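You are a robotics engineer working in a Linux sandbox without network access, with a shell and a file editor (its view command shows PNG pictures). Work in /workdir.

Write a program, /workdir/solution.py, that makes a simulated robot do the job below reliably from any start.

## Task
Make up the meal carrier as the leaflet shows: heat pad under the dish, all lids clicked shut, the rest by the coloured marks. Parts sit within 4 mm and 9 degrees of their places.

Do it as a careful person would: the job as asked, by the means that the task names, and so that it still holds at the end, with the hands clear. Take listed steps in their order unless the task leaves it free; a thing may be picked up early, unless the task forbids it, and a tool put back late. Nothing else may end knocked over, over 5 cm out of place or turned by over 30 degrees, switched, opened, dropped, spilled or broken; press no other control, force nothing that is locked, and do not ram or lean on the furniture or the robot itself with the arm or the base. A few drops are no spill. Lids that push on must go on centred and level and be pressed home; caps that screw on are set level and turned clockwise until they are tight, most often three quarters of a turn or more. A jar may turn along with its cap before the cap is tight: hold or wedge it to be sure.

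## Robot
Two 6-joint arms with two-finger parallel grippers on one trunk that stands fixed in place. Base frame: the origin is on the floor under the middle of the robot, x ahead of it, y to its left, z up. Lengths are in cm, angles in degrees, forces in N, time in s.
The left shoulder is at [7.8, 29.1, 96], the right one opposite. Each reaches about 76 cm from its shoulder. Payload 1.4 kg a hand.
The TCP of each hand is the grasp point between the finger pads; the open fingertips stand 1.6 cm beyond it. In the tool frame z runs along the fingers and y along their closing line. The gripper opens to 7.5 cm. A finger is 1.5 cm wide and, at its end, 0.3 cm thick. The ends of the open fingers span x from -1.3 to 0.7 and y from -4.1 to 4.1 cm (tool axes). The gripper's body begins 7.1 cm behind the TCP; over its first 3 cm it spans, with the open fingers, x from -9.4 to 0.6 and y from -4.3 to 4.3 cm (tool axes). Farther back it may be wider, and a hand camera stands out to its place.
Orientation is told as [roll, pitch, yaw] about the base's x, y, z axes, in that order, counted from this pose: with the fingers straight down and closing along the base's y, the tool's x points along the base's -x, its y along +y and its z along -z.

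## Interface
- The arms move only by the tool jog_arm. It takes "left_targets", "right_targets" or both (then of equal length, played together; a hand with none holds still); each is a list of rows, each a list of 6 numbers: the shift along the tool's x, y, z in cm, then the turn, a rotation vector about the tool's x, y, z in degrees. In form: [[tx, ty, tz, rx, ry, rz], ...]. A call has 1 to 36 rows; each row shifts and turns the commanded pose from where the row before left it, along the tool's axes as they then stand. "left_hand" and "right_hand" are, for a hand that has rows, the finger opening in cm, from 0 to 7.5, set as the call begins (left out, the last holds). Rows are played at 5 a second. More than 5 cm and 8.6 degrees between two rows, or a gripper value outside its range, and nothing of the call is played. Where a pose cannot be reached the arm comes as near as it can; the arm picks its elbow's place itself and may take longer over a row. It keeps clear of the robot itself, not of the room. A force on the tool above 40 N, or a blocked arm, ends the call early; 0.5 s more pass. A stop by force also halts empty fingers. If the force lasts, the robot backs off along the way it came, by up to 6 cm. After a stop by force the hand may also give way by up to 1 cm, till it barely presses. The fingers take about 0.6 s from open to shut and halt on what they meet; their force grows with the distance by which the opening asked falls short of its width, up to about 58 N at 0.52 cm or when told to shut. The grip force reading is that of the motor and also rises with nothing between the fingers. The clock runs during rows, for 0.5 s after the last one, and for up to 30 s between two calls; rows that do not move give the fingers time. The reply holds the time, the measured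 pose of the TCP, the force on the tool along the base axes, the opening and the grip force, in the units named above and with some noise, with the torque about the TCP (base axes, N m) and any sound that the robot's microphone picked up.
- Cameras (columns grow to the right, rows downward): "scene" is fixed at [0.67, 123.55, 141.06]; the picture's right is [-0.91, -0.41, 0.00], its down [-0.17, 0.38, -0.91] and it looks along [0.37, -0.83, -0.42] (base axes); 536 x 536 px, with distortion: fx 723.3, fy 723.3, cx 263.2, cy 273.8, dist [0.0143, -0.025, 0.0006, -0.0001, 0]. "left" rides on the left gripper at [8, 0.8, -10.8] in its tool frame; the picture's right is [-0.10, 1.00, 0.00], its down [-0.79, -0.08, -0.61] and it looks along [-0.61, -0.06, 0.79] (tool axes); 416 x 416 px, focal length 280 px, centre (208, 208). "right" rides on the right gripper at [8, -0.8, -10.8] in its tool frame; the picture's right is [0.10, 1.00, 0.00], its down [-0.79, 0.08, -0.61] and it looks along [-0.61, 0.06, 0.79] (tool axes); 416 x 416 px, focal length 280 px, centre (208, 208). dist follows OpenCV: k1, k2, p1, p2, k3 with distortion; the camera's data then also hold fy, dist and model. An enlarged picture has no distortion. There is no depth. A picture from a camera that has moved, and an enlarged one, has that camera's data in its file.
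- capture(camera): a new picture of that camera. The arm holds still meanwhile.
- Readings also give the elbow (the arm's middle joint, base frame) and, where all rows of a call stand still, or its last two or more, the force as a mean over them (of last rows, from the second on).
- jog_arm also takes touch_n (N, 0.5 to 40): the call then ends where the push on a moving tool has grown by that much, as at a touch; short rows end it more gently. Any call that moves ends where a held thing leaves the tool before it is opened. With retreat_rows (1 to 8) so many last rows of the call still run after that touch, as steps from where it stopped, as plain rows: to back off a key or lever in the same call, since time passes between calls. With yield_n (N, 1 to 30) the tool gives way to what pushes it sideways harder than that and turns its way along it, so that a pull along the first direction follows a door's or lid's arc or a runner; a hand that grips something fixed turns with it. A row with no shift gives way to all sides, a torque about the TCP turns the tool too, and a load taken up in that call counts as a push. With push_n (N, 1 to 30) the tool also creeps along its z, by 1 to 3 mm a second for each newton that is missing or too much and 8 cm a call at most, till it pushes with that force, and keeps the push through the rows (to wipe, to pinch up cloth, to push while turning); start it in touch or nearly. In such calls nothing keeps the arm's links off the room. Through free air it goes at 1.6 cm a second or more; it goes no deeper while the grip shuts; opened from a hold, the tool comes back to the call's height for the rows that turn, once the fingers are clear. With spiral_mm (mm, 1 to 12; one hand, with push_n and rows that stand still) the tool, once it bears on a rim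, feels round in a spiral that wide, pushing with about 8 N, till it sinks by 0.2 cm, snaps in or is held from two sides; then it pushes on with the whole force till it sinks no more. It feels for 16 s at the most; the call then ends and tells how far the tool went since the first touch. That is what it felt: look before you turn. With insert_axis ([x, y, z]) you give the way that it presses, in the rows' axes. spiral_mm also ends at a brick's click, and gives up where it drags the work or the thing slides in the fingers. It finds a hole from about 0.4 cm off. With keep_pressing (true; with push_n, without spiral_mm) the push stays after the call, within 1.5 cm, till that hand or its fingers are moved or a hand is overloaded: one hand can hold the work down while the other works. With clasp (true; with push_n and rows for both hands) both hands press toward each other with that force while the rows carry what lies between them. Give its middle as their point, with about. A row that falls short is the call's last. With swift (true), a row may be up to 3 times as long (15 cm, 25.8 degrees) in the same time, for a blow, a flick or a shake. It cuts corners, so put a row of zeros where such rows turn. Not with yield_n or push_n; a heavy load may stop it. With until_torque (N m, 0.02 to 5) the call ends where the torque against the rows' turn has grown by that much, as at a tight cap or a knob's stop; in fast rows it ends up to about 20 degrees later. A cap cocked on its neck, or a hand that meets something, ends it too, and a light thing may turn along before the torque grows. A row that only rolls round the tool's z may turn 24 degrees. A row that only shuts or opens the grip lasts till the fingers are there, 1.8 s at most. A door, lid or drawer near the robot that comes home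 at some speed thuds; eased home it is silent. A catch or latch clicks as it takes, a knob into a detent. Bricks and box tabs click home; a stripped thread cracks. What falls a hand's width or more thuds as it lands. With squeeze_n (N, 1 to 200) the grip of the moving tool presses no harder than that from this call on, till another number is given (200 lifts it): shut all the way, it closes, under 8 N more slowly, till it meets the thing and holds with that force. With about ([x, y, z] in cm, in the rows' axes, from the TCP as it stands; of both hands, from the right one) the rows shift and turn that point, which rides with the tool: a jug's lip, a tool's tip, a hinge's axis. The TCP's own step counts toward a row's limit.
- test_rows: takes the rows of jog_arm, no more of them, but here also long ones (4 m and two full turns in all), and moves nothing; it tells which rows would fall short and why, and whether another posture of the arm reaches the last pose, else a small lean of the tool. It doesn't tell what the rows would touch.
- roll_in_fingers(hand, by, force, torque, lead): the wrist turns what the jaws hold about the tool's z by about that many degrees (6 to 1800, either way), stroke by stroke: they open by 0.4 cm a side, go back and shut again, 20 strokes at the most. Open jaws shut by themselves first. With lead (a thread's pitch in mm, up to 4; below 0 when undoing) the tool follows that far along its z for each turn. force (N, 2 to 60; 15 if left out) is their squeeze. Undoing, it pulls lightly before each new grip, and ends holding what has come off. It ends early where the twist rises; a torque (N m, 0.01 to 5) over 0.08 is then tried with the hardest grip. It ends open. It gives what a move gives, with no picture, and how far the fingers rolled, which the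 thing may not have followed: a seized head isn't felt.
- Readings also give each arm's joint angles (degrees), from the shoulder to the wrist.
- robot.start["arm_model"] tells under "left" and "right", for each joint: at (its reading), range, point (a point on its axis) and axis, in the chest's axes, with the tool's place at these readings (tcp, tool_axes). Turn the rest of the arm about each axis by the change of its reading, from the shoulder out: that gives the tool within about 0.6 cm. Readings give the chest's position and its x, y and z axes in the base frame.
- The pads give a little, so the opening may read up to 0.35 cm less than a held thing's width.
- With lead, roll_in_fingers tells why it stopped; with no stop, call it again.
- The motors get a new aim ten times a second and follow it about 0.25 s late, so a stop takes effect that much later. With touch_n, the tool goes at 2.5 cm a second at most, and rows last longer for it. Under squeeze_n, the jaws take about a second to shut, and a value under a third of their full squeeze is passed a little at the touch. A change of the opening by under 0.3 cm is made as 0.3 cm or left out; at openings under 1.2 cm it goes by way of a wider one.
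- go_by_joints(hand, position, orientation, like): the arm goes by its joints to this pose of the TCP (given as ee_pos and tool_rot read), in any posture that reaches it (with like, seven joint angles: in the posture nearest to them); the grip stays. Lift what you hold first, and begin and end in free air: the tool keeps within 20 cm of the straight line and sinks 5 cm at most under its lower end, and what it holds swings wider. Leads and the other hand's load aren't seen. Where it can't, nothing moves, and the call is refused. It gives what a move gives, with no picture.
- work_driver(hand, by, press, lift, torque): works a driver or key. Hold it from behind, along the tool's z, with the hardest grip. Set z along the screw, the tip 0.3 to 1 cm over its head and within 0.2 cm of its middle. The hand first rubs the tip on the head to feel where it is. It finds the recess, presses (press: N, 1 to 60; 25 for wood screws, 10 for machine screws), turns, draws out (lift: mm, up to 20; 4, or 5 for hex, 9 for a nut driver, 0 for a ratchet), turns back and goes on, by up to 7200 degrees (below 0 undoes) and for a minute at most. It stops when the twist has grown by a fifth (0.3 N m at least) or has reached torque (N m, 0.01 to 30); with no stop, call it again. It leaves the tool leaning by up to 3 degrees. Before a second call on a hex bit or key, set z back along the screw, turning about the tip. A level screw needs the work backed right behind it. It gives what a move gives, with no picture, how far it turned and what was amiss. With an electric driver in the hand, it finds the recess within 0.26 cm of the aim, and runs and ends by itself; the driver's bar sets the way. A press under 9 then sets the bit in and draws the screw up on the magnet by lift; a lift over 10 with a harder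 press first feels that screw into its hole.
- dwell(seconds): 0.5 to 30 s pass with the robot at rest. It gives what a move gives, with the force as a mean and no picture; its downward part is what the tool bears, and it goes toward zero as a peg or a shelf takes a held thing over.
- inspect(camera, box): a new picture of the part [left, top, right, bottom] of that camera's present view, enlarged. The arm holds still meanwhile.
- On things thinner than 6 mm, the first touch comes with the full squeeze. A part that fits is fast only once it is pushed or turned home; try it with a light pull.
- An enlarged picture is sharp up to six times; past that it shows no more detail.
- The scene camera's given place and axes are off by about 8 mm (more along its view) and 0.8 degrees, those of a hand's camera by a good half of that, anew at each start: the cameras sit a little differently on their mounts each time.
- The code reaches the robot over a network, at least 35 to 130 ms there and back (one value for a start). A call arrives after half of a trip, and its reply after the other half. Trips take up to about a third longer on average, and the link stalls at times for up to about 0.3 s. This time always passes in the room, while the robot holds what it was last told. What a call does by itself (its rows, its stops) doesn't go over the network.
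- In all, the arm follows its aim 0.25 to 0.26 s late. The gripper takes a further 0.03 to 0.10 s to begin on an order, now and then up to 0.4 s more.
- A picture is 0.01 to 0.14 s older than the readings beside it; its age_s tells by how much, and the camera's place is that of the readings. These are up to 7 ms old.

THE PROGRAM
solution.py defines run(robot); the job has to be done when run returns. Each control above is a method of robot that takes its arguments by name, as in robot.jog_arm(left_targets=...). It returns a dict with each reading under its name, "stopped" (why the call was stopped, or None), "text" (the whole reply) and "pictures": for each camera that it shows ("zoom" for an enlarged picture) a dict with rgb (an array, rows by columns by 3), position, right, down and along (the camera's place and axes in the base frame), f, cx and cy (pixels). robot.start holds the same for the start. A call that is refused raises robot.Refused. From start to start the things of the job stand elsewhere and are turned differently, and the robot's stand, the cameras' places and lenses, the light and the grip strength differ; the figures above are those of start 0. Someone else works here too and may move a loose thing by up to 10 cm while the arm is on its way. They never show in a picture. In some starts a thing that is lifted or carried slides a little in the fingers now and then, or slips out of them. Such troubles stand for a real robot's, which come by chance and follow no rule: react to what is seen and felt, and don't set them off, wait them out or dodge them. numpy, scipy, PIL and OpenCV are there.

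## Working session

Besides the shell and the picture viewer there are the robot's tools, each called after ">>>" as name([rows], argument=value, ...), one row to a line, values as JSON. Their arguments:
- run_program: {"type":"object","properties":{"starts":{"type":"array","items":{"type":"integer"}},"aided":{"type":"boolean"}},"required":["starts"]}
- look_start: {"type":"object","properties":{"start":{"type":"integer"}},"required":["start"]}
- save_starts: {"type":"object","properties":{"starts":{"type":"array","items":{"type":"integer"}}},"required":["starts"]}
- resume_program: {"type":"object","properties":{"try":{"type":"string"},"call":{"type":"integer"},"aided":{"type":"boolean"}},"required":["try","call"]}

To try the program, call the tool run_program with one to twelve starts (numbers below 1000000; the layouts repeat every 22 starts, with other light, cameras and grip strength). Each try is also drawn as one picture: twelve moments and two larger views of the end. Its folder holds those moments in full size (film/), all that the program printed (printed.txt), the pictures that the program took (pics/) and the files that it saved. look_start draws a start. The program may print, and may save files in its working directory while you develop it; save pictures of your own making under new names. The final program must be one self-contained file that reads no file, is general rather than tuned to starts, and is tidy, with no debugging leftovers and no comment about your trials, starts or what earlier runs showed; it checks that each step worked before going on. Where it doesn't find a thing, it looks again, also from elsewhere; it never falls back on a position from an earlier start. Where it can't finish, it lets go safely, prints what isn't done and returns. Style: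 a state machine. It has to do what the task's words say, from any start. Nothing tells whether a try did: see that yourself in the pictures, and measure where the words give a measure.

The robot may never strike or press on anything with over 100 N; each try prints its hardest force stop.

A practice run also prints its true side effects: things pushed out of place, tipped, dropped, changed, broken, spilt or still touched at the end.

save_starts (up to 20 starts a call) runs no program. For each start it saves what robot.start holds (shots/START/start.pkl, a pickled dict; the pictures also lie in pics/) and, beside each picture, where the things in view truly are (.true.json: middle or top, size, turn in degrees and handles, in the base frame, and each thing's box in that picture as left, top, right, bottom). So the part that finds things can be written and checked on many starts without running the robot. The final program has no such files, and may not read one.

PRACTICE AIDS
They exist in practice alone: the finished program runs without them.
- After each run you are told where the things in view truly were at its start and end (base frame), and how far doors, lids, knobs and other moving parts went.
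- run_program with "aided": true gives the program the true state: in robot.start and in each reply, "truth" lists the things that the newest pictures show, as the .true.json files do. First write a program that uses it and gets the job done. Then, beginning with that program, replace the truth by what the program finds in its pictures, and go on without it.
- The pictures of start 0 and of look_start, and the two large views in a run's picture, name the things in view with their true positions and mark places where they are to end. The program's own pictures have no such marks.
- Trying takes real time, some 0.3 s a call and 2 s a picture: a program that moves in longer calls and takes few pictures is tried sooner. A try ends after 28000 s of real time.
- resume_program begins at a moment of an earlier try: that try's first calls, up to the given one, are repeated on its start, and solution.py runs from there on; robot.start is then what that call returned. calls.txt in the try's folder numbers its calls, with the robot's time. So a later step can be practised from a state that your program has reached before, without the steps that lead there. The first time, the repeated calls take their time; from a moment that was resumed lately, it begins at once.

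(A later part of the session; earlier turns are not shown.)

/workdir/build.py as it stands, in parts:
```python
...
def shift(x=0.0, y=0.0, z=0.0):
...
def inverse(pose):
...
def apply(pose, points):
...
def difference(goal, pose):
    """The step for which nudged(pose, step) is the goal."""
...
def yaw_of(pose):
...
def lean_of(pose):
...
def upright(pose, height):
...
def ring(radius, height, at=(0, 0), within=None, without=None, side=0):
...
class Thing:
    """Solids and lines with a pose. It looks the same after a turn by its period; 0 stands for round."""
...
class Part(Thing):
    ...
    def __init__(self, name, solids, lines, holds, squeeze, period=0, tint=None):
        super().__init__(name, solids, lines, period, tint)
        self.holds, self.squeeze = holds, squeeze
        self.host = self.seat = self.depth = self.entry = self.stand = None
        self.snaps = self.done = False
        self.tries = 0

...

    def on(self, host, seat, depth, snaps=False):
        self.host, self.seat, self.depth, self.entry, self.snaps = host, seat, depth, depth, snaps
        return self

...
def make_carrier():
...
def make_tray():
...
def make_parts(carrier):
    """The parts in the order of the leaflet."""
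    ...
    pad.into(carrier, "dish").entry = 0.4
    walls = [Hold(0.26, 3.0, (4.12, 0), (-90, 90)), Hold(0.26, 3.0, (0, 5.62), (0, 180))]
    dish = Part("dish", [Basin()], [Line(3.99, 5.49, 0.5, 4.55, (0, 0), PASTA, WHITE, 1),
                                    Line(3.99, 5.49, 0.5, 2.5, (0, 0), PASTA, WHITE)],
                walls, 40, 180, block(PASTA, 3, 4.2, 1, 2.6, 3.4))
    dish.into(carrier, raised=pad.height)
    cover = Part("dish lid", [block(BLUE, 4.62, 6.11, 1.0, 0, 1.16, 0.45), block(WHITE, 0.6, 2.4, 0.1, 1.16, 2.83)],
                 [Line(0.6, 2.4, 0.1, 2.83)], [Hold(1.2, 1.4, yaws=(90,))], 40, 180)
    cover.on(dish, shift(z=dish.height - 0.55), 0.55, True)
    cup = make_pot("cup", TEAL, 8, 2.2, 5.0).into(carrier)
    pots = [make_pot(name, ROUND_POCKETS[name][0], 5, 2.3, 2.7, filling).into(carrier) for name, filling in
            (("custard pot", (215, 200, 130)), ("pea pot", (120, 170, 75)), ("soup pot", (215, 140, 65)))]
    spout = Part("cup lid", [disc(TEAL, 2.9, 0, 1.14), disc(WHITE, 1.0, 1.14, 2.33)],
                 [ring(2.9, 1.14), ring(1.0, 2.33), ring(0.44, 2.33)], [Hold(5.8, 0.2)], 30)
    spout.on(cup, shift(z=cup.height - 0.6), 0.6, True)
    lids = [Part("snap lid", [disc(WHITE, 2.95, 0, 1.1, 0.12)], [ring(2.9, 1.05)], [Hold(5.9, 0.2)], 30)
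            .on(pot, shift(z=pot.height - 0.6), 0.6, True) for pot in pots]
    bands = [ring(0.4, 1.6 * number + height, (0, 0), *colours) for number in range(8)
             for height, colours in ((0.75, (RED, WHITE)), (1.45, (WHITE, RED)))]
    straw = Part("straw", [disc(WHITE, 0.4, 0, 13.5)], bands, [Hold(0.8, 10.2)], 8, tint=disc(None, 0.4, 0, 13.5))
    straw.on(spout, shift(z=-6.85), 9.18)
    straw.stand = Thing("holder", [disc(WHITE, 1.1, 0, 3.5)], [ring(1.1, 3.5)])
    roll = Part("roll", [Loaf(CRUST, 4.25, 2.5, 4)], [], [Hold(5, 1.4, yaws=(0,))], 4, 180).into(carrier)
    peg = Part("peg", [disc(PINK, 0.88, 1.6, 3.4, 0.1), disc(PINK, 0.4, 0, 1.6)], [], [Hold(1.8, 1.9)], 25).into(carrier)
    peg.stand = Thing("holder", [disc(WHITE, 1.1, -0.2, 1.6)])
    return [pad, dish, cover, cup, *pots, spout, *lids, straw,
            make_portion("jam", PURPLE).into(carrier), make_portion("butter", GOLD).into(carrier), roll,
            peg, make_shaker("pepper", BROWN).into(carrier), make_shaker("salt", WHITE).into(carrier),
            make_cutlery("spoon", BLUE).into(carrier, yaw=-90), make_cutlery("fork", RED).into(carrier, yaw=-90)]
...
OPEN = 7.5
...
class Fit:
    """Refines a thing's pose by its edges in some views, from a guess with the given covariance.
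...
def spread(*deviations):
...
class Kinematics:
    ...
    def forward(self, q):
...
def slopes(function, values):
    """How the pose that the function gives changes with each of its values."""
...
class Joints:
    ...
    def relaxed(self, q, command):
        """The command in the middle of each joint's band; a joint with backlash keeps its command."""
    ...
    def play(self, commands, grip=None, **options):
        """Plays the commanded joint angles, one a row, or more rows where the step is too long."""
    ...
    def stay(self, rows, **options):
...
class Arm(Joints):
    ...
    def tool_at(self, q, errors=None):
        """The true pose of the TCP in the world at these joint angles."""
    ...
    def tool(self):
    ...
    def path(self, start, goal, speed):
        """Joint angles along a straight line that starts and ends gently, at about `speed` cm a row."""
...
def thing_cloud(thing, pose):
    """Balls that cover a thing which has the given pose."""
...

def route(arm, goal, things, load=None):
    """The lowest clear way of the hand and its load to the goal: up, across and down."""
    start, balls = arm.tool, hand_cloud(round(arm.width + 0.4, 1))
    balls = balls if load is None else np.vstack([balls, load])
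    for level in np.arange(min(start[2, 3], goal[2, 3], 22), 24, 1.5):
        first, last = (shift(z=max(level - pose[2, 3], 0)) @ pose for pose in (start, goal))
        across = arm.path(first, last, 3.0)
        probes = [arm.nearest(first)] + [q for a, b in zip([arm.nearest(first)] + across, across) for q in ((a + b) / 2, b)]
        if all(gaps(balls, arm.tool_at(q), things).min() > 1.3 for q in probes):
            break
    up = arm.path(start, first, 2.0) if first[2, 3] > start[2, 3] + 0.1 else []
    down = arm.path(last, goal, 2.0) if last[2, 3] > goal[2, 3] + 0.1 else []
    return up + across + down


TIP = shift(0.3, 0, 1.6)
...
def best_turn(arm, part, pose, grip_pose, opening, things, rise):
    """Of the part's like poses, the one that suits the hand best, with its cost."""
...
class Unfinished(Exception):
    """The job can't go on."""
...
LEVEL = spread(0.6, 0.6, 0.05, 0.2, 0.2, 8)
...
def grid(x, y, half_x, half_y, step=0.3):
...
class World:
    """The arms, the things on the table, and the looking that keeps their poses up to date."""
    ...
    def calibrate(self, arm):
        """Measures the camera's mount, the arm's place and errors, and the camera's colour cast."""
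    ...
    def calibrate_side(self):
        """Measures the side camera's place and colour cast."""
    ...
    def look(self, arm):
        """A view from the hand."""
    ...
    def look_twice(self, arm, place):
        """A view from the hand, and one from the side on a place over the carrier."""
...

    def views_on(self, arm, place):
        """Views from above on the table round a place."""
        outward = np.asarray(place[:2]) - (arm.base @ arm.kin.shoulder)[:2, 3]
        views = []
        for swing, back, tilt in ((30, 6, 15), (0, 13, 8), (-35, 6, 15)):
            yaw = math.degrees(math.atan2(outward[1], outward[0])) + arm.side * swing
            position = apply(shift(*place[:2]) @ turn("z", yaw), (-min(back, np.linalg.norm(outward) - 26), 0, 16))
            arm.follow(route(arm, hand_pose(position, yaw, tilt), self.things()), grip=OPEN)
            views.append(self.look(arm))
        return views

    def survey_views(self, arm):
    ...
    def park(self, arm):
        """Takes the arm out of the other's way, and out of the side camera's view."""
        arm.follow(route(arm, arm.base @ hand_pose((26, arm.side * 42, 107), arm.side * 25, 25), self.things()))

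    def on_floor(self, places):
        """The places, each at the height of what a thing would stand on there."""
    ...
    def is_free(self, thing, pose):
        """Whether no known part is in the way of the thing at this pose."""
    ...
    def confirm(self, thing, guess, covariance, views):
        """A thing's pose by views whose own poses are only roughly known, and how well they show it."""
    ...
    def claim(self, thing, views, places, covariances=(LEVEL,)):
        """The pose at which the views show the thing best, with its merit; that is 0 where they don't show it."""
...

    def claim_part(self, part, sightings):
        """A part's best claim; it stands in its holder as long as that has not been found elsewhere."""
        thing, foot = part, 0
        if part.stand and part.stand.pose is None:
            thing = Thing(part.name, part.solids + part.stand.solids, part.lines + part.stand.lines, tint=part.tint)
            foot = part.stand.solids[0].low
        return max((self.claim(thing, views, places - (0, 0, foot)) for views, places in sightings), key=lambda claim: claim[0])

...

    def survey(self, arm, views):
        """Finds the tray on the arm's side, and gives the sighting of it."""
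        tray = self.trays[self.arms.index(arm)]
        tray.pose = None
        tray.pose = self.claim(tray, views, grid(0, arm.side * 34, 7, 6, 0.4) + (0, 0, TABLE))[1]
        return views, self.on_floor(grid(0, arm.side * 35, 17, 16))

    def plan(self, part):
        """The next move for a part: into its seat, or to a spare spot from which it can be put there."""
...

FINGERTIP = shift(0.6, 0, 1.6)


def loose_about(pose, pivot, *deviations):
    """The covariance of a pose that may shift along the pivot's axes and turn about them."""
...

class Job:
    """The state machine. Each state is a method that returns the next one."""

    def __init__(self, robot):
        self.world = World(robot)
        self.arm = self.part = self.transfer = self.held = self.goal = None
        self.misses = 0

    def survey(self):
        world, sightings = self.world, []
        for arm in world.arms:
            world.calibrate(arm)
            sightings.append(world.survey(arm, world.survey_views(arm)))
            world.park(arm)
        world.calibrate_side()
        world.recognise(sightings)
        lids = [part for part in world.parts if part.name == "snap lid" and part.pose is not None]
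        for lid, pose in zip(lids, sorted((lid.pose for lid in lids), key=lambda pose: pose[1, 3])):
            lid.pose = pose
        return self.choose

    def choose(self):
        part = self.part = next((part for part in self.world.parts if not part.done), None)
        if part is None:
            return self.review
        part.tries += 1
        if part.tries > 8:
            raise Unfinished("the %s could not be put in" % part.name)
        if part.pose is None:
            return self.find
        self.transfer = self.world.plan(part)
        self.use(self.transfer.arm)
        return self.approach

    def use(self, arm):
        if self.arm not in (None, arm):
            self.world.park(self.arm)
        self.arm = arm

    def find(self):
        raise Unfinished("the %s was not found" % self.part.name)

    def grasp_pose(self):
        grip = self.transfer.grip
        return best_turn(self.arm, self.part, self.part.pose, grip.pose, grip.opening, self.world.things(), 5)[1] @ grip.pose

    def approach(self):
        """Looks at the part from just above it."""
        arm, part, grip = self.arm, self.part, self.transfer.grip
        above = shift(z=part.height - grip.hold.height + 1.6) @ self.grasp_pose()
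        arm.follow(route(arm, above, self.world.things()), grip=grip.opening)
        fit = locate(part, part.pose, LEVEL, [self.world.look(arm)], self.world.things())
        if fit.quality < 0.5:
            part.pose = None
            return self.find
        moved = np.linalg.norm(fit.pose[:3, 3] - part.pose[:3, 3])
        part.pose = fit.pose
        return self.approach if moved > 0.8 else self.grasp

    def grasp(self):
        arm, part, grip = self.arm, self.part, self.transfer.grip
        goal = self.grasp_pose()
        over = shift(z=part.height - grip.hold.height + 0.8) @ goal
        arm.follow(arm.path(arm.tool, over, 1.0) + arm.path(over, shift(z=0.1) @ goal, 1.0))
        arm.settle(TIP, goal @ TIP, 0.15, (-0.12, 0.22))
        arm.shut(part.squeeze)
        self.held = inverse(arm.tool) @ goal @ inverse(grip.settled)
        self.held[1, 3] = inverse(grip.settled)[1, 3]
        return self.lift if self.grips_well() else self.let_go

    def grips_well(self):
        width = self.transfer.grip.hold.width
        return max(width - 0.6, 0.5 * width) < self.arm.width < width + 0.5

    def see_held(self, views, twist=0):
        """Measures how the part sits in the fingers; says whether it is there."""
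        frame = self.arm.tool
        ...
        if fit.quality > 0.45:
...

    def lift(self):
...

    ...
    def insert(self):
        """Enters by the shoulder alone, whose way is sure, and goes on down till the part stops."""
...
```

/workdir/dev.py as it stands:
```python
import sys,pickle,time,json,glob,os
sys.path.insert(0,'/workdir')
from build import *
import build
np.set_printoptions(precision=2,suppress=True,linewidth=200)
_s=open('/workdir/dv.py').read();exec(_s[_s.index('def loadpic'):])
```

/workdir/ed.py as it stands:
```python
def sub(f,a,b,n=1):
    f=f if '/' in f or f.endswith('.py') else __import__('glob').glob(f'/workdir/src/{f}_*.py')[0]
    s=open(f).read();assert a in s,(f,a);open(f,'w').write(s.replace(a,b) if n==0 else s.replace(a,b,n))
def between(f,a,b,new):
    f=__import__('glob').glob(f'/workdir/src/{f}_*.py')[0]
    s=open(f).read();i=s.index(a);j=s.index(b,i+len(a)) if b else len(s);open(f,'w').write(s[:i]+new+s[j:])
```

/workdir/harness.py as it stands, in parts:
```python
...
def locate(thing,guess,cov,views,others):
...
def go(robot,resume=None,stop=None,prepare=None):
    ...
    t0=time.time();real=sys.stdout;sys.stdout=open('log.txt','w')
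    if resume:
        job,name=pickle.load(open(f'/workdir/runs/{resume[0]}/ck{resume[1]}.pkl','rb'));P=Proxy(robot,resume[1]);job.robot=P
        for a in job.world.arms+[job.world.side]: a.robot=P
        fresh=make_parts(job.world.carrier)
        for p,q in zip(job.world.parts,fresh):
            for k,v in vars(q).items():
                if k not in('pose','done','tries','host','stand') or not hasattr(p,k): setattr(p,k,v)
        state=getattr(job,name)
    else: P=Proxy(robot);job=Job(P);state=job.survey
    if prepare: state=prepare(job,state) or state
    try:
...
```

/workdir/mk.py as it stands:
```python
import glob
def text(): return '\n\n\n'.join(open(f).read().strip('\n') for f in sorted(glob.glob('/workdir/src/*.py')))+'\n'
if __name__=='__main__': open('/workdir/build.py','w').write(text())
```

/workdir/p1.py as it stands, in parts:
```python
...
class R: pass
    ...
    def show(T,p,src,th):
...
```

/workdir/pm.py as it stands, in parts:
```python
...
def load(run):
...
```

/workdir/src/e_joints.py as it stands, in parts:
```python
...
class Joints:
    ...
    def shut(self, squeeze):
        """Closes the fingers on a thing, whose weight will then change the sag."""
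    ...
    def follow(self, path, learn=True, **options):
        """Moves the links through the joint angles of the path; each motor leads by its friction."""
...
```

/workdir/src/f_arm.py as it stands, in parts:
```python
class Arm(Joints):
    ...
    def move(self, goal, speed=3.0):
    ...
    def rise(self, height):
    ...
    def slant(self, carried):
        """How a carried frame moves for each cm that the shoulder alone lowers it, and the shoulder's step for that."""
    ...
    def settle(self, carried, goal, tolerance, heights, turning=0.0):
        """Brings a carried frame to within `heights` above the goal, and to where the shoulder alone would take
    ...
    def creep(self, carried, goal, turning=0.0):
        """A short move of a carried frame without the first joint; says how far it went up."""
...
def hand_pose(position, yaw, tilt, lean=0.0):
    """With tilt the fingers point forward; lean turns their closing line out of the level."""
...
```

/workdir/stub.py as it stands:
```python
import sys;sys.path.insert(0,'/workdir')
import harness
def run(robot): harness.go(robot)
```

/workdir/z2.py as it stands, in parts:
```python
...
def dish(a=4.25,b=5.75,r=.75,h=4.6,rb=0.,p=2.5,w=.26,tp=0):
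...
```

```bash
cd /workdir; cat > e.py <<'E'
from ed import *
sub('harness.py','''    if resume:
''','''    if isinstance(resume,list):
        def off(c):
            j=pickle.load(open(f'/workdir/runs/{c[0]}/ck{c[1]}.pkl','rb'))[0]
            if 'left_ee_pos' not in robot.start: return 0
            return sum(np.abs(a.kin.forward(a.motors)[:3,3]-robot.start[a.hand+'_ee_pos']).sum() for a in j.world.arms)
        resume=min(resume,key=off)
    if resume:
''')
E
python3 e.py; cat > solution.py <<'E'
import sys;sys.path.insert(0,'/workdir')
import harness
from build import *
def prep(job,state):
    a=job.arm;take=a.take;last={}
    for F in (10,20,28,35):
        t=a.tool@job.held;q=a.q
        levers=np.degrees(slopes(lambda q:a.tool_at(q)@job.held,a.q)[2])/100;rest=a.relaxed(a.q,a.command);d=-F*levers/a.STIFFNESS
        a.play(rest+np.outer(np.r_[.1:1:10j,1,1,1],d));a.stay(3)
        print(F,'cmd',d,'moved',a.q-q,'tip',difference(a.tool@job.held,t),'F',a.force,'snap' in a.heard,file=sys.stderr)
        a.play(rest+np.outer([.7,.4,.2,0,0],d))
        if 'snap' in a.heard: break
def run(robot): harness.go(robot,[('020_start1',341),('020_start3',302)],lambda j,n:n=='press',prep)
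E
```

```text
(no output)
```

>>> resume_program(try="runs/020_start3", call=302)

```text
start 3: the program ran to its end; ended at 592 s after 9 calls; force stops 0; side effects: none; picture: runs/022_start3/film.png
truly, at the start (base frame, cm): meal carrier middle [51.8, 5.4, 77.8], turned -91.0 degrees; heat pad middle [63.8, 33.1, 77.2], turned -91.0 degrees; dinner dish middle [43.1, 33.5, 78.7], turned -91.0 degrees; finger roll middle [62.3, 45.5, 78.4], turned -91.0 degrees; easy grip fork middle [46.8, 48.2, 77.4], turned -1.0 degrees; easy grip spoon middle [46.7, 43.0, 77.4], turned -1.0 degrees; soup pot middle [48.9, -27.6, 78.9], turned -91.0 degrees; pea pot middle [48.8, -35.9, 78.9], turned -91.0 degrees; custard pot middle [49.0, -19.3, 78.9], turned -91.0 degrees; feeding cup middle [57.1, -36.0, 80.4], turned -91.0 degrees; drinking straw middle [64.5, -36.8, 83.1], turned -91.0 degrees; butter portion middle [56.5, -18.7, 77.3], turned -91.0 degrees; jam portion middle [63.3, -18.8, 77.3], turned -91.0 degrees; little salt pot middle [60.4, -23.0, 78.6], turned -91.0 degrees; little pepper pot middle [64.6, -26.0, 78.6], turned -91.0 degrees; diet peg middle [64.6, -31.3, 78.3], turned -91.0 degrees
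truly, at the end (base frame, cm): meal carrier middle [51.8, 5.4, 77.8], turned -91.0 degrees; heat pad middle [50.8, 15.6, 77.4], turned 89.0 degrees; dinner dish middle [51.1, 15.6, 80.5], turned -91.0 degrees; finger roll middle [62.3, 45.5, 78.4], turned -91.0 degrees; easy grip fork middle [46.8, 48.2, 77.4], turned -1.0 degrees; easy grip spoon middle [46.7, 43.0, 77.4], turned -1.0 degrees; soup pot middle [60.9, 18.7, 79.9], turned -31.0 degrees; pea pot middle [60.6, 10.6, 79.9], turned -32.0 degrees; custard pot middle [60.6, 2.5, 79.9], turned -73.0 degrees; feeding cup middle [60.4, -7.1, 81.0], turned -64.0 degrees; drinking straw middle [64.5, -36.8, 83.1], turned -91.0 degrees; butter portion middle [56.5, -18.7, 77.3], turned -91.0 degrees; jam portion middle [63.3, -18.8, 77.3], turned -91.0 degrees; little salt pot middle [60.4, -23.0, 78.6], turned -91.0 degrees; little pepper pot middle [64.6, -26.0, 78.6], turned -91.0 degrees; diet peg middle [64.6, -31.3, 78.3], turned -91.0 degrees
10 cmd [-0.02  4.06  2.54  6.22  0.23 -0.01] moved [-0.05  0.22  0.19  0.11  0.1  -0.01] tip [-0.16 -0.09 -0.36 -0.15  0.51  0.01] F [ 7.22  3.88 11.19] False
20 cmd [-0.04  8.11  5.09 12.46  0.46 -0.03] moved [-0.02  0.55  0.75  0.44  0.11  0.03] tip [-0.62 -0.25 -1.08 -0.61  1.63  0.03] F [ 3.79  2.27 18.48] True
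END 311 591.7 22 tries 11111221000000000000 not done 13 ["AttributeError: 'Line' object has no attribute 'side'"]
```

```bash
cd /workdir; cat > e.py <<'E'
from ed import *
sub('harness.py','''        fresh=make_parts(job.world.carrier)
''','''        fresh=make_parts(job.world.carrier)
        for t,q in [(job.world.carrier,make_carrier())]+[(t,make_tray()) for t in job.world.trays]+[(p.stand,q.stand) for p,q in zip(job.world.parts,fresh) if p.stand]:
            vars(t).update({k:v for k,v in vars(q).items() if k!='pose'})
''')
E
python3 e.py; ls runs/022_start3 runs/022_start3/film; grep -v "^ *File\|~" runs/022_start3/log.txt | head -20
```

```text
runs/022_start3:
calls.txt
ck308.pkl
ck310.pkl
film
film.png
log.pkl
log.txt
pics
printed.txt
solution.py

runs/022_start3/film:
00_0s.png
01_27s.png
02_56s.png
03_83s.png
04_112s.png
05_168s.png
06_199s.png
07_256s.png
08_321s.png
09_401s.png
10_502s.png
11_592s.png
   ! 306 None ['heard: snap']
[308 t=588 r=19] release cup lid
   rise 3.73 -> [0.12 0.02 3.64] F [11.  5.  3.] w 6.73
[310 t=592 r=21] check cup lid
Traceback (most recent call last):
AttributeError: 'Line' object has no attribute 'side'
END 311 591.7 22 tries 11111221000000000000 not done 13
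```

>>> resume_program(try="runs/020_start1", call=341)

```text
start 1: the program ran to its end; ended at 658 s after 10 calls; force stops 0; side effects: none; picture: runs/023_start1/film.png
truly, at the start (base frame, cm): meal carrier middle [48.2, 16.0, 77.8], turned -91.0 degrees; heat pad middle [60.3, 43.7, 77.2], turned -91.0 degrees; dinner dish middle [39.6, 44.1, 78.7], turned -91.0 degrees; finger roll middle [58.7, 56.1, 78.4], turned -91.0 degrees; easy grip fork middle [43.3, 58.8, 77.4], turned -1.0 degrees; easy grip spoon middle [43.2, 53.6, 77.4], turned -1.0 degrees; soup pot middle [45.4, -17.0, 78.9], turned -91.0 degrees; pea pot middle [45.3, -25.3, 78.9], turned -91.0 degrees; custard pot middle [45.5, -8.7, 78.9], turned -91.0 degrees; feeding cup middle [53.6, -25.4, 80.4], turned -91.0 degrees; drinking straw middle [61.0, -26.2, 83.1], turned -91.0 degrees; butter portion middle [53.0, -8.1, 77.3], turned -91.0 degrees; jam portion middle [59.8, -8.2, 77.3], turned -91.0 degrees; little salt pot middle [56.9, -12.3, 78.6], turned -91.0 degrees; little pepper pot middle [61.0, -15.4, 78.6], turned -91.0 degrees; diet peg middle [61.1, -20.7, 78.3], turned -91.0 degrees
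truly, at the end (base frame, cm): meal carrier middle [48.2, 16.0, 77.8], turned -91.0 degrees; heat pad middle [47.2, 26.2, 77.4], turned 89.0 degrees; dinner dish middle [47.5, 26.2, 80.5], turned -91.0 degrees; finger roll middle [58.7, 56.1, 78.4], turned -91.0 degrees; easy grip fork middle [43.3, 58.8, 77.4], turned -1.0 degrees; easy grip spoon middle [43.2, 53.6, 77.4], turned -1.0 degrees; soup pot middle [57.3, 29.3, 79.9], turned -35.0 degrees; pea pot middle [57.0, 21.2, 79.9], turned -37.0 degrees; custard pot middle [57.0, 13.1, 79.9], turned -64.0 degrees; feeding cup middle [57.0, 3.4, 81.0], turned -70.0 degrees; drinking straw middle [61.0, -26.2, 83.1], turned -91.0 degrees; butter portion middle [53.0, -8.1, 77.3], turned -91.0 degrees; jam portion middle [59.8, -8.2, 77.3], turned -91.0 degrees; little salt pot middle [56.9, -12.3, 78.6], turned -91.0 degrees; little pepper pot middle [61.0, -15.4, 78.6], turned -91.0 degrees; diet peg middle [61.1, -20.7, 78.3], turned -91.0 degrees
10 cmd [ 0.01  4.17  2.59  6.46  0.2  -0.05] moved [0.09 0.31 0.01 0.42 0.19 0.02] tip [-0.29 -0.01 -0.41 -0.28  0.7   0.18] F [-1.54 -1.54  7.34] False
20 cmd [ 0.02  8.33  5.16 12.83  0.41 -0.09] moved [0.07 0.66 0.57 0.58 0.31 0.08] tip [-0.62 -0.21 -1.13 -0.78  1.64  0.17] F [ 2.25  1.26 17.3 ] True
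END 351 657.8 28 tries 11111211000000000000 not done 13 []
```

```bash
cd /workdir; cat runs/023_start1/log.txt | cut -c1-150; S=520 C=3 python3 pm.py 023_start1 350:cup 351:cup 351
```

```text
   ! 345 None ['heard: snap']
[347 t=654 r=23] release cup lid
   rise 3.73 -> [0.41 0.32 4.21] F [5. 2. 1.] w 6.72
[349 t=658 r=26] check cup lid
   fit@350 cup lid 264/364 d [-0.04  0.05 -0.13 -0.02 -0.15 -0.27] at [  8.88 -12.48   4.65] lean 0.1
   fit@350 cup lid 264/364 d [ 0.03 -0.11  0.04  0.56 -1.    0.85] at [  8.88 -12.48   4.65] lean 0.1
END 351 657.8 28 tries 11111211000000000000 not done 13
```

View /workdir/pics/m.png

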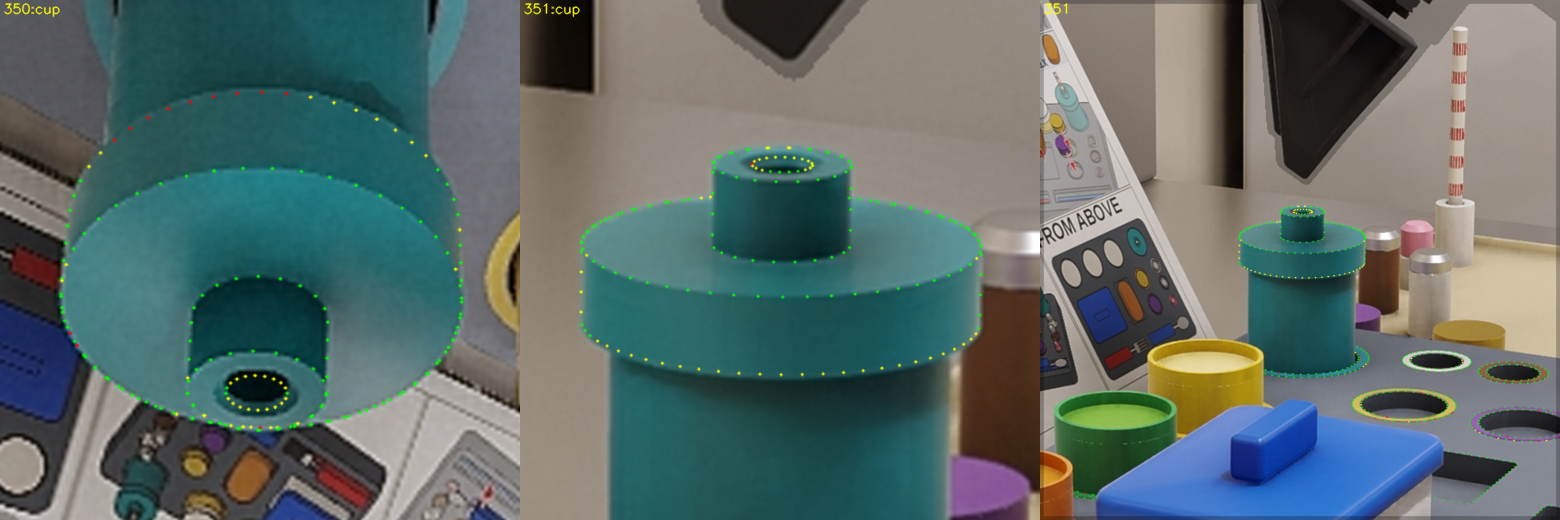

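```bash
cd /workdir; cat > e.py <<'E'
from ed import *
sub('b','''        self.host = self.seat = self.depth = self.entry = self.stand = None
        self.snaps = self.done = False
''','''        self.host = self.seat = self.depth = self.entry = self.stand = self.last_place = None
        self.snaps = self.snapped = self.done = False
''')
sub('b','''    def on(self, host,''','''    def lose(self):
        self.last_place, self.pose, self.done = self.pose[:2, 3], None, False

    def in_seat(self):
        middle = shift(z=self.height / 2)
        miss = inverse(self.host.pose @ self.seat @ middle) @ self.pose @ middle
        yaw = math.remainder(yaw_of(miss), self.period) if self.period else 0
        return math.hypot(*miss[:2, 3]) < 0.35 and abs(miss[2, 3]) < 0.3 and max(lean_of(miss), abs(yaw)) < 6

    def on(self, host,''')
sub('b','shift(z=dish.height - 0.55), 0.55, True','shift(z=dish.height - 0.68), 0.68, True')
sub('b','shift(z=cup.height - 0.6), 0.6, True','shift(z=cup.height - 0.75), 0.75, True')
sub('b','shift(z=pot.height - 0.6), 0.6, True','shift(z=pot.height - 0.75), 0.75, True')
sub('b','ring(0.44, 2.33)','ring(0.58, 2.33, side=1)')
sub('b','shift(z=-6.85), 9.18','shift(z=-6.8), 9.13')
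sub('g','''    balls = balls if load is None else np.vstack([balls, load])
''','''    if load is not None:
        sunk = load - np.r_[SLIDE * start[2, :3], 0]
        balls = np.vstack([balls, load, sunk])
''')
sub('g','''def route(arm''','''SLIDE = 1.0  # room for a load that slides down in the fingers


def route(arm''')
sub('h','hand_pose((26, arm.side * 42, 107), arm.side * 25, 25)','hand_pose((26, arm.side * 29, 104), 0, 20)')
between('h','    def claim_part(','    def survey(self','''    def claim_part(self, part, sightings, covariances):
        """A part's best claim; it stands in its holder as long as that has not been found elsewhere."""
        thing, foot, seats = part, 0, []
        if part.stand and part.stand.pose is None:
            thing = Thing(part.name, part.solids + part.stand.solids, part.lines + part.stand.lines, tint=part.tint)
            foot = part.stand.solids[0].low
        elif part.tries:
            seats = [(part.host.pose @ part.seat)[:3, 3]] + ([part.stand.pose[:3, 3]] if part.stand else [])
        return max((self.claim(thing, views, np.vstack([places - (0, 0, foot)] + seats), covariances)
                    for views, places in sightings), key=lambda claim: claim[0])

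    def recognise(self, sightings, covariances=(LEVEL,)):
        """Finds the parts that have no pose, the surest first. A sighting is some views and the places they show."""
        while True:
            claims = {part: self.claim_part(part, sightings, covariances) for part in self.parts if part.pose is None}
            found = False
            for part, (merit, pose) in sorted(claims.items(), key=lambda item: -item[1][0]):
                if merit and self.is_free(part, pose):
                    part.pose, found = pose, True
                    if part.stand and part.stand.pose is None:
                        part.stand.pose = pose.copy()
            if not found:
                return

    def missing(self, parts, views):
        """Those of the parts that the views should show and don't."""
        counts = {part: self.confirm(part, part.pose, STILL, views)[1:] for part in parts if part.pose is not None}
        return [part for part, (hits, count) in counts.items() if count > 80 and hits < 0.35 * count]

''')
sub('h','''ASKEW = ''','''STILL = spread(0.15, 0.15, 0.05, 0.5, 0.5, 2)
ASKEW = ''')
between('i','class Job:',None,'''class Job:
    """The state machine. Each state is a method that returns the next one."""

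    def __init__(self, robot):
        self.world = World(robot)
        self.arm = self.part = self.transfer = self.held = self.source = self.goal = None
        self.misses = self.reviews = 0
        self.surveyed = False

    def use(self, arm):
        if self.arm not in (None, arm):
            self.world.park(self.arm)
        self.arm = arm

    def survey(self):
        world, sightings = self.world, []
        for arm in world.arms:
            world.calibrate(arm)
            sightings.append(world.survey(arm, world.survey_views(arm)))
            world.park(arm)
        world.calibrate_side()
        world.recognise(sightings)
        lids = [part for part in world.parts if part.name == "snap lid" and part.pose is not None]
        for lid, pose in zip(lids, sorted((lid.pose for lid in lids), key=lambda pose: pose[1, 3])):
            lid.pose = pose
        self.surveyed = True
        return self.choose

    def choose(self):
        part = self.part = next((part for part in self.world.parts if not part.done), None)
        if part is None:
            return self.review
        if part.pose is None:
            return self.find
        part.tries += 1
        if part.tries > 8:
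            raise Unfinished("the %s could not be put in" % part.name)
        self.transfer = self.world.plan(part)
        self.use(self.transfer.arm)
        return self.approach

    def find(self):
        """Looks for the part round its last place, and then all over the table."""
        part, world = self.part, self.world
        places = list(SEARCH_PLACES)
        if part.last_place is not None:
            places = sorted(places + [part.last_place], key=lambda place: np.linalg.norm(part.last_place - place))
        for place in places:
            self.use(world.nearest_arm(place))
            views = world.views_on(self.arm, place)
            for gone in world.missing([other for other in world.parts if not other.done], views):
                gone.lose()
            for stand in world.missing([other.stand for other in world.parts if other.stand], views):
                stand.pose = None
            world.recognise([(views, world.on_floor(grid(*place, 13, 13)))], (LEVEL, ASKEW))
            if part.pose is not None:
                return self.choose
        raise Unfinished("the %s was not found" % part.name)

    def lost(self):
        self.part.lose()
        return self.choose

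    def grasp_pose(self):
        grip = self.transfer.grip
        return best_turn(self.arm, self.part, self.part.pose, grip.pose, grip.opening, self.world.things(), 5)[1] @ grip.pose

    def approach(self):
        """Looks at the part from just above it."""
        arm, part, grip = self.arm, self.part, self.transfer.grip
        above = shift(z=part.height - grip.hold.height + 1.6) @ self.grasp_pose()
        arm.follow(route(arm, above, self.world.things()), grip=grip.opening)
        view, expected = self.world.look(arm), part.pose
        fit = locate(part, expected, LEVEL, [view], self.world.things())
        if fit.quality < 0.5:
            return self.lost
        part.pose = fit.pose
        if part.in_seat() and (part.snapped or not part.snaps):
            part.done = True
        moved = np.linalg.norm(difference(fit.pose, expected)[:3]) + np.linalg.norm(difference(arm.tool, above)[:2]) / 3
        return self.choose if part.done or moved > 1.0 else self.grasp

    def grasp(self):
        arm, part, grip = self.arm, self.part, self.transfer.grip
        goal = self.grasp_pose()
        over = shift(z=part.height - grip.hold.height + 0.8) @ goal
        arm.follow(arm.path(arm.tool, over, 1.0) + arm.path(over, shift(z=0.1) @ goal, 1.0))
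        arm.settle(TIP, goal @ TIP, 0.15, (-0.12, 0.22))
        self.held = inverse(arm.tool) @ goal @ inverse(grip.settled)
        self.held[1, 3] = inverse(grip.settled)[1, 3]
        self.source = arm.tool @ self.held
        arm.shut(part.squeeze)
        return self.lift if self.grips_well() else self.let_go

    def grips_well(self):
        width = self.transfer.grip.hold.width
        return max(width - 0.7, 0.5 * width) < self.arm.width < width + 0.5

    def see_held(self, views, twist=0):
        """Measures how the part sits in the fingers; says whether it is there."""
        frame = self.arm.tool
        for slack in (1, 2):
            loose = loose_about(frame @ self.held, frame @ TIP, 0.3, 0.1, 0.3, 2 + twist / 3, 5, 3 + twist / 2)
            loose[2, 2] += 0.5 ** 2
            fit = locate(self.part, frame @ self.held, slack ** 2 * loose, views, self.world.things())
            if fit.quality > 0.45:
                self.held, self.part.pose = inverse(frame) @ fit.pose, fit.pose
                return True
        return False

    def lift(self):
        arm, part = self.arm, self.part
        clear = part.stand.height if part.stand else 0
        for height in np.arange(0.8, clear + 0.5, 0.8):
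            arm.creep(self.held, shift(z=height) @ self.source)
        for height in (2.5, 4.5):
            arm.move(shift(z=clear + height) @ self.source @ inverse(self.held), 1.2)
            part.pose = arm.tool @ self.held
            if self.see_held([self.world.look(arm)], abs(self.transfer.grip.twist)):
                self.misses, arm.heard = 0, ""
                return self.carry
        return self.put_back

    def hover(self, pose, height):
        """Takes the held part to above a pose."""
        goal = shift(z=height + 0.8 + SLIDE) @ pose @ inverse(self.held)
        self.arm.follow(route(self.arm, goal, self.world.things(self.part), thing_cloud(self.part, self.held)))
        self.part.pose = self.arm.tool @ self.held

    def put_back(self):
        """Sets down what the hand holds where it was taken."""
        self.goal = self.source
        self.hover(self.source, self.part.stand.height if self.part.stand else 0)
        self.lower()
        return self.let_go

    def let_go(self):
        self.part.pose, self.held = self.arm.tool @ self.held, None
        self.arm.release(self.transfer.grip.opening)
        self.arm.rise(self.part.height + 1)
        return self.lost

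    def carry(self):
        arm, part, transfer = self.arm, self.part, self.transfer
        self.goal = best_turn(arm, part, transfer.target, inverse(self.held), arm.width + 0.8,
                              self.world.things(part), transfer.depth + 2)[1]
        self.hover(self.goal, transfer.depth)
        return self.aim

    def aim(self):
        """Measures the part against its seat, and brings it just above that."""
        arm, part, transfer, world = self.arm, self.part, self.transfer, self.world
        part.pose = arm.tool @ self.held
        views = world.look_twice(arm, part.pose[:3, 3])
        if not self.see_held(views):
            return self.back_out
        if np.linalg.norm(difference(self.goal, part.pose)[:2]) > 2.5:
            return self.back_out
        if transfer.depth and part.host is not world.carrier:
            host = locate(part.host, part.host.pose, spread(0.2, 0.2, 0.03, 0.2, 0.2, 1.5), views, world.things())
            if host.quality > 0.5:
                self.goal = host.pose @ inverse(part.host.pose) @ self.goal
                part.host.pose = host.pose
        for rim in sorted({transfer.depth, transfer.entry}, reverse=True):
            tolerance = 0.06 if rim == transfer.entry > 0 else 0.25
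            arm.settle(self.held, shift(z=rim) @ self.goal, tolerance, (0.2, 0.65), self.turning())
        return self.insert

    def back_out(self):
        """Draws the part up for a new try."""
        self.misses += 1
        self.arm.rise(max(self.transfer.depth + 1.2 - self.height(), 0.5))
        return self.carry if self.misses < 4 else self.put_back

    def turning(self):
        return self.part.bound if self.part.period else 0

    def height(self):
        return (self.arm.tool @ self.held)[2, 3] - self.goal[2, 3]

    def lower(self, careful=math.inf):
        """Goes down till the part stops; in short steps while it is higher than `careful`."""
        while self.height() > 0.08:
            step = min(0.8 if self.height() > careful else 1.6, self.height() + 0.3)
            if self.arm.creep(self.held, shift(z=self.height() - step) @ self.goal, self.turning()) > -0.15:
                break

    def insert(self):
        """Enters by the shoulder alone, whose way is sure, and goes on down till the part stops."""
        arm, entry = self.arm, self.transfer.entry
        for _ in range(3):
            if self.height() > entry - 0.12:
                arm.follow(arm.q + np.outer((0.5, 1), arm.slant(self.held)[1]) * (self.height() - entry + 0.35), False)
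        if self.height() < entry + 0.1:
            self.lower(entry - 1)
        if self.part.snaps and entry:
            return self.press if self.height() < 0.55 else self.back_out
        return self.release if self.height() < 0.3 else self.back_out

    def push_home(self, carried):
        """Presses harder and harder till the lid clicks."""
        for force in (18, 27, 34):
            if "snap" not in self.arm.heard:
                self.arm.press(carried, force)
        self.part.snapped = "snap" in self.arm.heard

    def press(self):
        self.push_home(self.held)
        return self.release

    def release(self):
        arm, part = self.arm, self.part
        part.pose, self.held = arm.tool @ self.held, None
        arm.release(self.transfer.grip.hold.width + 0.9)
        arm.rise(part.height - self.transfer.grip.hold.height + 1.8)
        return self.check

    def check(self):
        """Looks whether the part has come to rest where it should."""
        part = self.part
        views, things = self.world.look_twice(self.arm, part.pose[:3, 3]), self.world.things()
        seated = Fit(part, self.goal, spread(0.2, 0.2, 0.1 if part.snaps else 0.04, 0.3, 0.3, 2), views, things,
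                     (6, 4, 3, 2, 2, 2), upright(part.pose, self.goal[2, 3]))
        free = seated if seated.quality > 0.75 else locate(part, part.pose, ASKEW / 4, views, things)
        best = seated if seated.quality > 0.8 * free.quality else free
        if best.quality < 0.45 and not part.snapped:
            return self.lost
        part.pose = best.pose if best.quality > 0.45 else self.goal
        part.done = part.snapped or part.in_seat() and not part.snaps
        return self.tamp if part.in_seat() and not part.done else self.choose

    def tamp(self):
        """Presses a lid that lies in place with both fingertips, to either side of its middle."""
        arm, part = self.arm, self.part
        goal = arm.tool @ FINGERTIP
        goal[:3, 3] = apply(part.pose, (0, 0, part.solids[0].high))
        arm.stay(1, grip=3.0)
        arm.settle(FINGERTIP, goal, 0.12, (0.1, 0.6))
        arm.creep(FINGERTIP, shift(z=-0.3) @ goal)
        self.push_home(FINGERTIP)
        arm.rise(3)
        part.done = part.snapped
        return self.choose

    def recover(self):
        """Goes on after a stopped move."""
        if not self.surveyed:
            raise Unfinished("a move of the survey was stopped")
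        if self.held is None:
            return self.choose
        self.part.snapped = self.part.snaps and "snap" in self.arm.heard
        if self.part.snapped:
            return self.release
        self.arm.stay(3)
        return self.back_out if self.grips_well() else self.let_go

    def review(self):
        """Looks over the whole carrier once more."""
        world = self.world
        self.reviews += 1
        for place in ((2, 8), (2, -9)) if self.reviews < 3 else ():
            self.use(world.nearest_arm(place))
            for part in world.missing([part for part in world.parts if not part.snaps], world.views_on(self.arm, place)):
                part.lose()
        return self.finish if all(part.done for part in world.parts) else self.choose

    def finish(self):
        self.use(None)

    def give_up(self):
        if self.held is not None:
            self.put_back()()
        return self.finish


def run(robot):
    job = Job(robot)
    state, stops, failed = job.survey, 0, False
    while state:
        try:
            state = state()
        except (Interrupted, Unfinished, robot.Refused) as trouble:
            stops += 1
            if failed:
                job.arm and job.arm.release(OPEN)
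                break
            failed = not isinstance(trouble, Interrupted) or stops > 20
            state = job.give_up if failed else job.recover
            if failed:
                print("Stopped: %s." % trouble)
    left = [part.name for part in job.world.parts if not part.done]
    print("Not done: %s." % ", ".join(left) if left else "The carrier is made up.")
''')
sub('i','''FINGERTIP = shift(0.6, 0, 1.6)
''','''FINGERTIP = shift(0.6, 0, 1.6)
SEARCH_PLACES = [(x, y) for y in (-34, 34, -16, 16, 0) for x in (6, -8)]
''')
sub('h','''    def views_on(self''','''    def nearest_arm(self, place):
        return min(self.arms, key=lambda arm: np.linalg.norm((arm.base @ arm.kin.shoulder)[:2, 3] - place))

    def views_on(self''')
sub('harness.py',"('pose','done','tries','host','stand')","('pose','done','tries','host','stand','snapped','last_place')")
sub('harness.py',"        state=getattr(job,name)\n","        state=getattr(job,name)\n        for k,v in dict(surveyed=True,reviews=0,source=None).items(): vars(job).setdefault(k,v)\n")
E
python3 e.py; python3 mk.py; cp stub.py solution.py; python3 -c "import harness"
```

```text
(no output)
```

>>> run_program(starts=[1,2,3,0])

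```text
start 1: the program ran to its end; ended at 673 s after 368 calls; force stops 0; side effects: none; picture: runs/024_start1/film.png
truly, at the start (base frame, cm): meal carrier middle [48.2, 16.0, 77.8], turned -91.0 degrees; heat pad middle [60.3, 43.7, 77.2], turned -91.0 degrees; dinner dish middle [39.6, 44.1, 78.7], turned -91.0 degrees; finger roll middle [58.7, 56.1, 78.4], turned -91.0 degrees; easy grip fork middle [43.3, 58.8, 77.4], turned -1.0 degrees; easy grip spoon middle [43.2, 53.6, 77.4], turned -1.0 degrees; soup pot middle [45.4, -17.0, 78.9], turned -91.0 degrees; pea pot middle [45.3, -25.3, 78.9], turned -91.0 degrees; custard pot middle [45.5, -8.7, 78.9], turned -91.0 degrees; feeding cup middle [53.6, -25.4, 80.4], turned -91.0 degrees; drinking straw middle [61.0, -26.2, 83.1], turned -91.0 degrees; butter portion middle [53.0, -8.1, 77.3], turned -91.0 degrees; jam portion middle [59.8, -8.2, 77.3], turned -91.0 degrees; little salt pot middle [56.9, -12.3, 78.6], turned -91.0 degrees; little pepper pot middle [61.0, -15.4, 78.6], turned -91.0 degrees; diet peg middle [61.1, -20.7, 78.3], turned -91.0 degrees
truly, at the end (base frame, cm): meal carrier middle [48.2, 16.0, 77.8], turned -91.0 degrees; dinner dish middle [47.5, 26.2, 80.5], turned -91.0 degrees; finger roll middle [58.7, 56.1, 78.4], turned -91.0 degrees; easy grip fork middle [43.3, 58.8, 77.4], turned -1.0 degrees; easy grip spoon middle [43.2, 53.6, 77.4], turned -1.0 degrees; soup pot middle [57.4, 29.3, 79.9], turned -37.0 degrees; pea pot middle [57.2, 21.1, 79.9], turned -23.0 degrees; custard pot middle [57.0, 12.9, 79.9], turned -64.0 degrees; feeding cup middle [56.9, 3.5, 81.0], turned -67.0 degrees; drinking straw middle [61.0, -26.2, 83.1],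 turned -91.0 degrees; butter portion middle [53.0, -8.1, 77.3], turned -91.0 degrees; jam portion middle [59.8, -8.2, 77.3], turned -91.0 degrees; little salt pot middle [56.9, -12.3, 78.6], turned -91.0 degrees; little pepper pot middle [61.0, -15.4, 78.6], turned -91.0 degrees; diet peg middle [61.1, -20.7, 78.3], turned -91.0 degrees; dish lid middle [47.5, 26.2, 83.6], turned 89.0 degrees
END 368 671.8 644 tries 11111211700000000000 not done 12 []

start 2: the program ran to its end; ended at 1810 s after 937 calls; force stops 0; side effects: none; picture: runs/024_start2/film.png
truly, at the start (base frame, cm): meal carrier middle [48.2, 8.9, 77.8], turned -91.0 degrees; heat pad middle [60.3, 36.6, 77.2], turned -91.0 degrees; dinner dish middle [39.6, 37.1, 78.7], turned -91.0 degrees; finger roll middle [58.7, 49.0, 78.4], turned -91.0 degrees; easy grip fork middle [43.2, 51.7, 77.4], turned -1.0 degrees; easy grip spoon middle [43.2, 46.5, 77.4], turned -1.0 degrees; soup pot middle [45.4, -24.1, 78.9], turned -91.0 degrees; pea pot middle [45.3, -32.4, 78.9], turned -91.0 degrees; custard pot middle [45.5, -15.8, 78.9], turned -91.0 degrees; feeding cup middle [53.6, -32.5, 80.4], turned -91.0 degrees; drinking straw middle [61.0, -33.2, 83.1], turned -91.0 degrees; butter portion middle [53.0, -15.2, 77.3], turned -91.0 degrees; jam portion middle [59.8, -15.2, 77.3], turned -91.0 degrees; little salt pot middle [56.9, -19.4, 78.6], turned -91.0 degrees; little pepper pot middle [61.0, -22.4, 78.6], turned -91.0 degrees; diet peg middle [61.1, -27.7, 78.3], turned -91.0 degrees
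truly, at the end (base frame, cm): meal carrier middle [48.3, 8.9, 77.8], turned -91.0 degrees; dinner dish middle [47.4, 19.2, 80.5], turned -92.0 degrees; finger roll middle [47.1, 8.2, 80.4], turned -89.0 degrees; easy grip fork middle [42.8, 53.4, 77.4], turned -1.0 degrees; easy grip spoon middle [38.9, 0.3, 80.1], turned -91.0 degrees; soup pot middle [57.3, 22.3, 79.9], turned -118.0 degrees; pea pot middle [57.3, 14.2, 79.9], turned -39.0 degrees; custard pot middle [57.2, 6.0, 79.9], turned -61.0 degrees; feeding cup middle [56.9, -3.7, 81.0], turned -64.0 degrees; drinking straw middle [57.0, -3.7, 84.2], turned -51.0 degrees; butter portion middle [50.1, 0.7, 79.7], turned -82.0 degrees; jam portion middle [44.4, 0.7, 79.7], turned -90.0 degrees; little salt pot middle [51.2, -5.9, 80.2], turned -109.0 degrees; little pepper pot middle [47.4, -5.8, 80.2], turned -62.0 degrees; diet peg middle [43.4, -5.7, 79.7], turned -61.0 degrees; dish lid middle [47.4, 19.2, 83.6], turned 88.0 degrees
END 937 1809.3 1894 tries 11111211141111711160 not done 2 ['UNFINISHED the spoon was not found']

start 3: the program ran to its end; ended at 1085 s after 570 calls; force stops 0; side effects: none; picture: runs/024_start3/film.png
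truly, at the start (base frame, cm): meal carrier middle [51.8, 5.4, 77.8], turned -91.0 degrees; heat pad middle [63.8, 33.1, 77.2], turned -91.0 degrees; dinner dish middle [43.1, 33.5, 78.7], turned -91.0 degrees; finger roll middle [62.3, 45.5, 78.4], turned -91.0 degrees; easy grip fork middle [46.8, 48.2, 77.4], turned -1.0 degrees; easy grip spoon middle [46.7, 43.0, 77.4], turned -1.0 degrees; soup pot middle [48.9, -27.6, 78.9], turned -91.0 degrees; pea pot middle [48.8, -35.9, 78.9], turned -91.0 degrees; custard pot middle [49.0, -19.3, 78.9], turned -91.0 degrees; feeding cup middle [57.1, -36.0, 80.4], turned -91.0 degrees; drinking straw middle [64.5, -36.8, 83.1], turned -91.0 degrees; butter portion middle [56.5, -18.7, 77.3], turned -91.0 degrees; jam portion middle [63.3, -18.8, 77.3], turned -91.0 degrees; little salt pot middle [60.4, -23.0, 78.6], turned -91.0 degrees; little pepper pot middle [64.6, -26.0, 78.6], turned -91.0 degrees; diet peg middle [64.6, -31.3, 78.3], turned -91.0 degrees
truly, at the end (base frame, cm): meal carrier middle [51.8, 5.4, 77.8], turned -91.0 degrees; dinner dish middle [50.9, 15.6, 80.5], turned -91.0 degrees; finger roll middle [62.3, 45.2, 78.4], turned -90.0 degrees; easy grip fork middle [46.8, 48.2, 77.4], turned -1.0 degrees; easy grip spoon middle [46.7, 43.0, 77.4], turned -1.0 degrees; soup pot middle [60.9, 18.7, 79.9], turned -42.0 degrees; pea pot middle [60.7, 10.5, 79.9], turned -26.0 degrees; custard pot middle [60.4, 2.4, 79.9], turned -83.0 degrees; feeding cup middle [60.5, -7.1, 81.0], turned -61.0 degrees; drinking straw middle [60.4, -7.1, 84.3], turned -57.0 degrees; butter portion middle [53.5, -2.8, 79.7], turned -94.0 degrees; jam portion middle [47.9, -2.8, 79.7], turned -102.0 degrees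; little salt pot middle [60.4, -23.0, 78.6], turned -91.0 degrees; little pepper pot middle [64.6, -26.0, 78.6], turned -91.0 degrees; diet peg middle [64.6, -31.3, 78.3], turned -91.0 degrees; dish lid middle [50.9, 15.6, 83.6], turned 89.0 degrees
END 570 1085.0 1070 tries 11111221111111900000 not done 6 ['UNFINISHED the roll could not be put in']

start 0: the program ran to its end; ended at 111 s after 63 calls; force stops 0; side effects: none; picture: runs/024_start0/film.png
truly, at the start (base frame, cm): meal carrier middle [51.8, 5.4, 77.8], turned -91.0 degrees; heat pad middle [64.5, 34.6, 77.2], turned -88.0 degrees; dinner dish middle [43.8, 33.9, 78.7], turned -88.0 degrees; finger roll middle [62.3, 46.9, 78.4], turned -88.0 degrees; easy grip fork middle [46.7, 48.7, 77.4], turned 2.0 degrees; easy grip spoon middle [46.9, 43.5, 77.4], turned 2.0 degrees; soup pot middle [48.9, -27.6, 78.9], turned -91.0 degrees; pea pot middle [48.8, -35.9, 78.9], turned -91.0 degrees; custard pot middle [49.0, -19.3, 78.9], turned -91.0 degrees; feeding cup middle [57.1, -36.0, 80.4], turned -91.0 degrees; drinking straw middle [64.5, -36.8, 83.1], turned -91.0 degrees; butter portion middle [56.5, -18.7, 77.3], turned -91.0 degrees; jam portion middle [63.3, -18.8, 77.3], turned -91.0 degrees; little salt pot middle [60.4, -23.0, 78.6], turned -91.0 degrees; little pepper pot middle [64.6, -26.0, 78.6], turned -91.0 degrees; diet peg middle [64.6, -31.3, 78.3], turned -91.0 degrees
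truly, at the end (base frame, cm): meal carrier middle [51.8, 5.4, 77.8], turned -91.0 degrees; heat pad middle [64.5, 34.6, 77.2], turned -88.0 degrees; dinner dish middle [43.8, 33.9, 78.7], turned -88.0 degrees; finger roll middle [62.3, 46.9, 78.4], turned -88.0 degrees; easy grip fork middle [46.7, 48.7, 77.4], turned 2.0 degrees; easy grip spoon middle [46.9, 43.5, 77.4], turned 2.0 degrees; soup pot middle [48.9, -27.6, 78.9], turned -91.0 degrees; pea pot middle [48.8, -35.9, 78.9], turned -91.0 degrees; custard pot middle [49.0, -19.3, 78.9], turned -91.0 degrees; feeding cup middle [57.1, -36.0, 80.4], turned -91.0 degrees; drinking straw middle [64.5, -36.8, 83.1], turned -91.0 degrees; butter portion middle [56.5, -18.7, 77.3], turned -91.0 degrees; jam portion middle [63.3, -18.8, 77.3], turned -91.0 degrees; little salt pot middle [60.4, -23.0, 78.6], turned -91.0 degrees; little pepper pot middle [64.6, -26.0, 78.6], turned -91.0 degrees; diet peg middle [64.6, -31.3, 78.3], turned -91.0 degrees
END 63 110.5 142 tries 10000000000000000000 not done 20 ['UNFINISHED the heat pad is out of reach']
```

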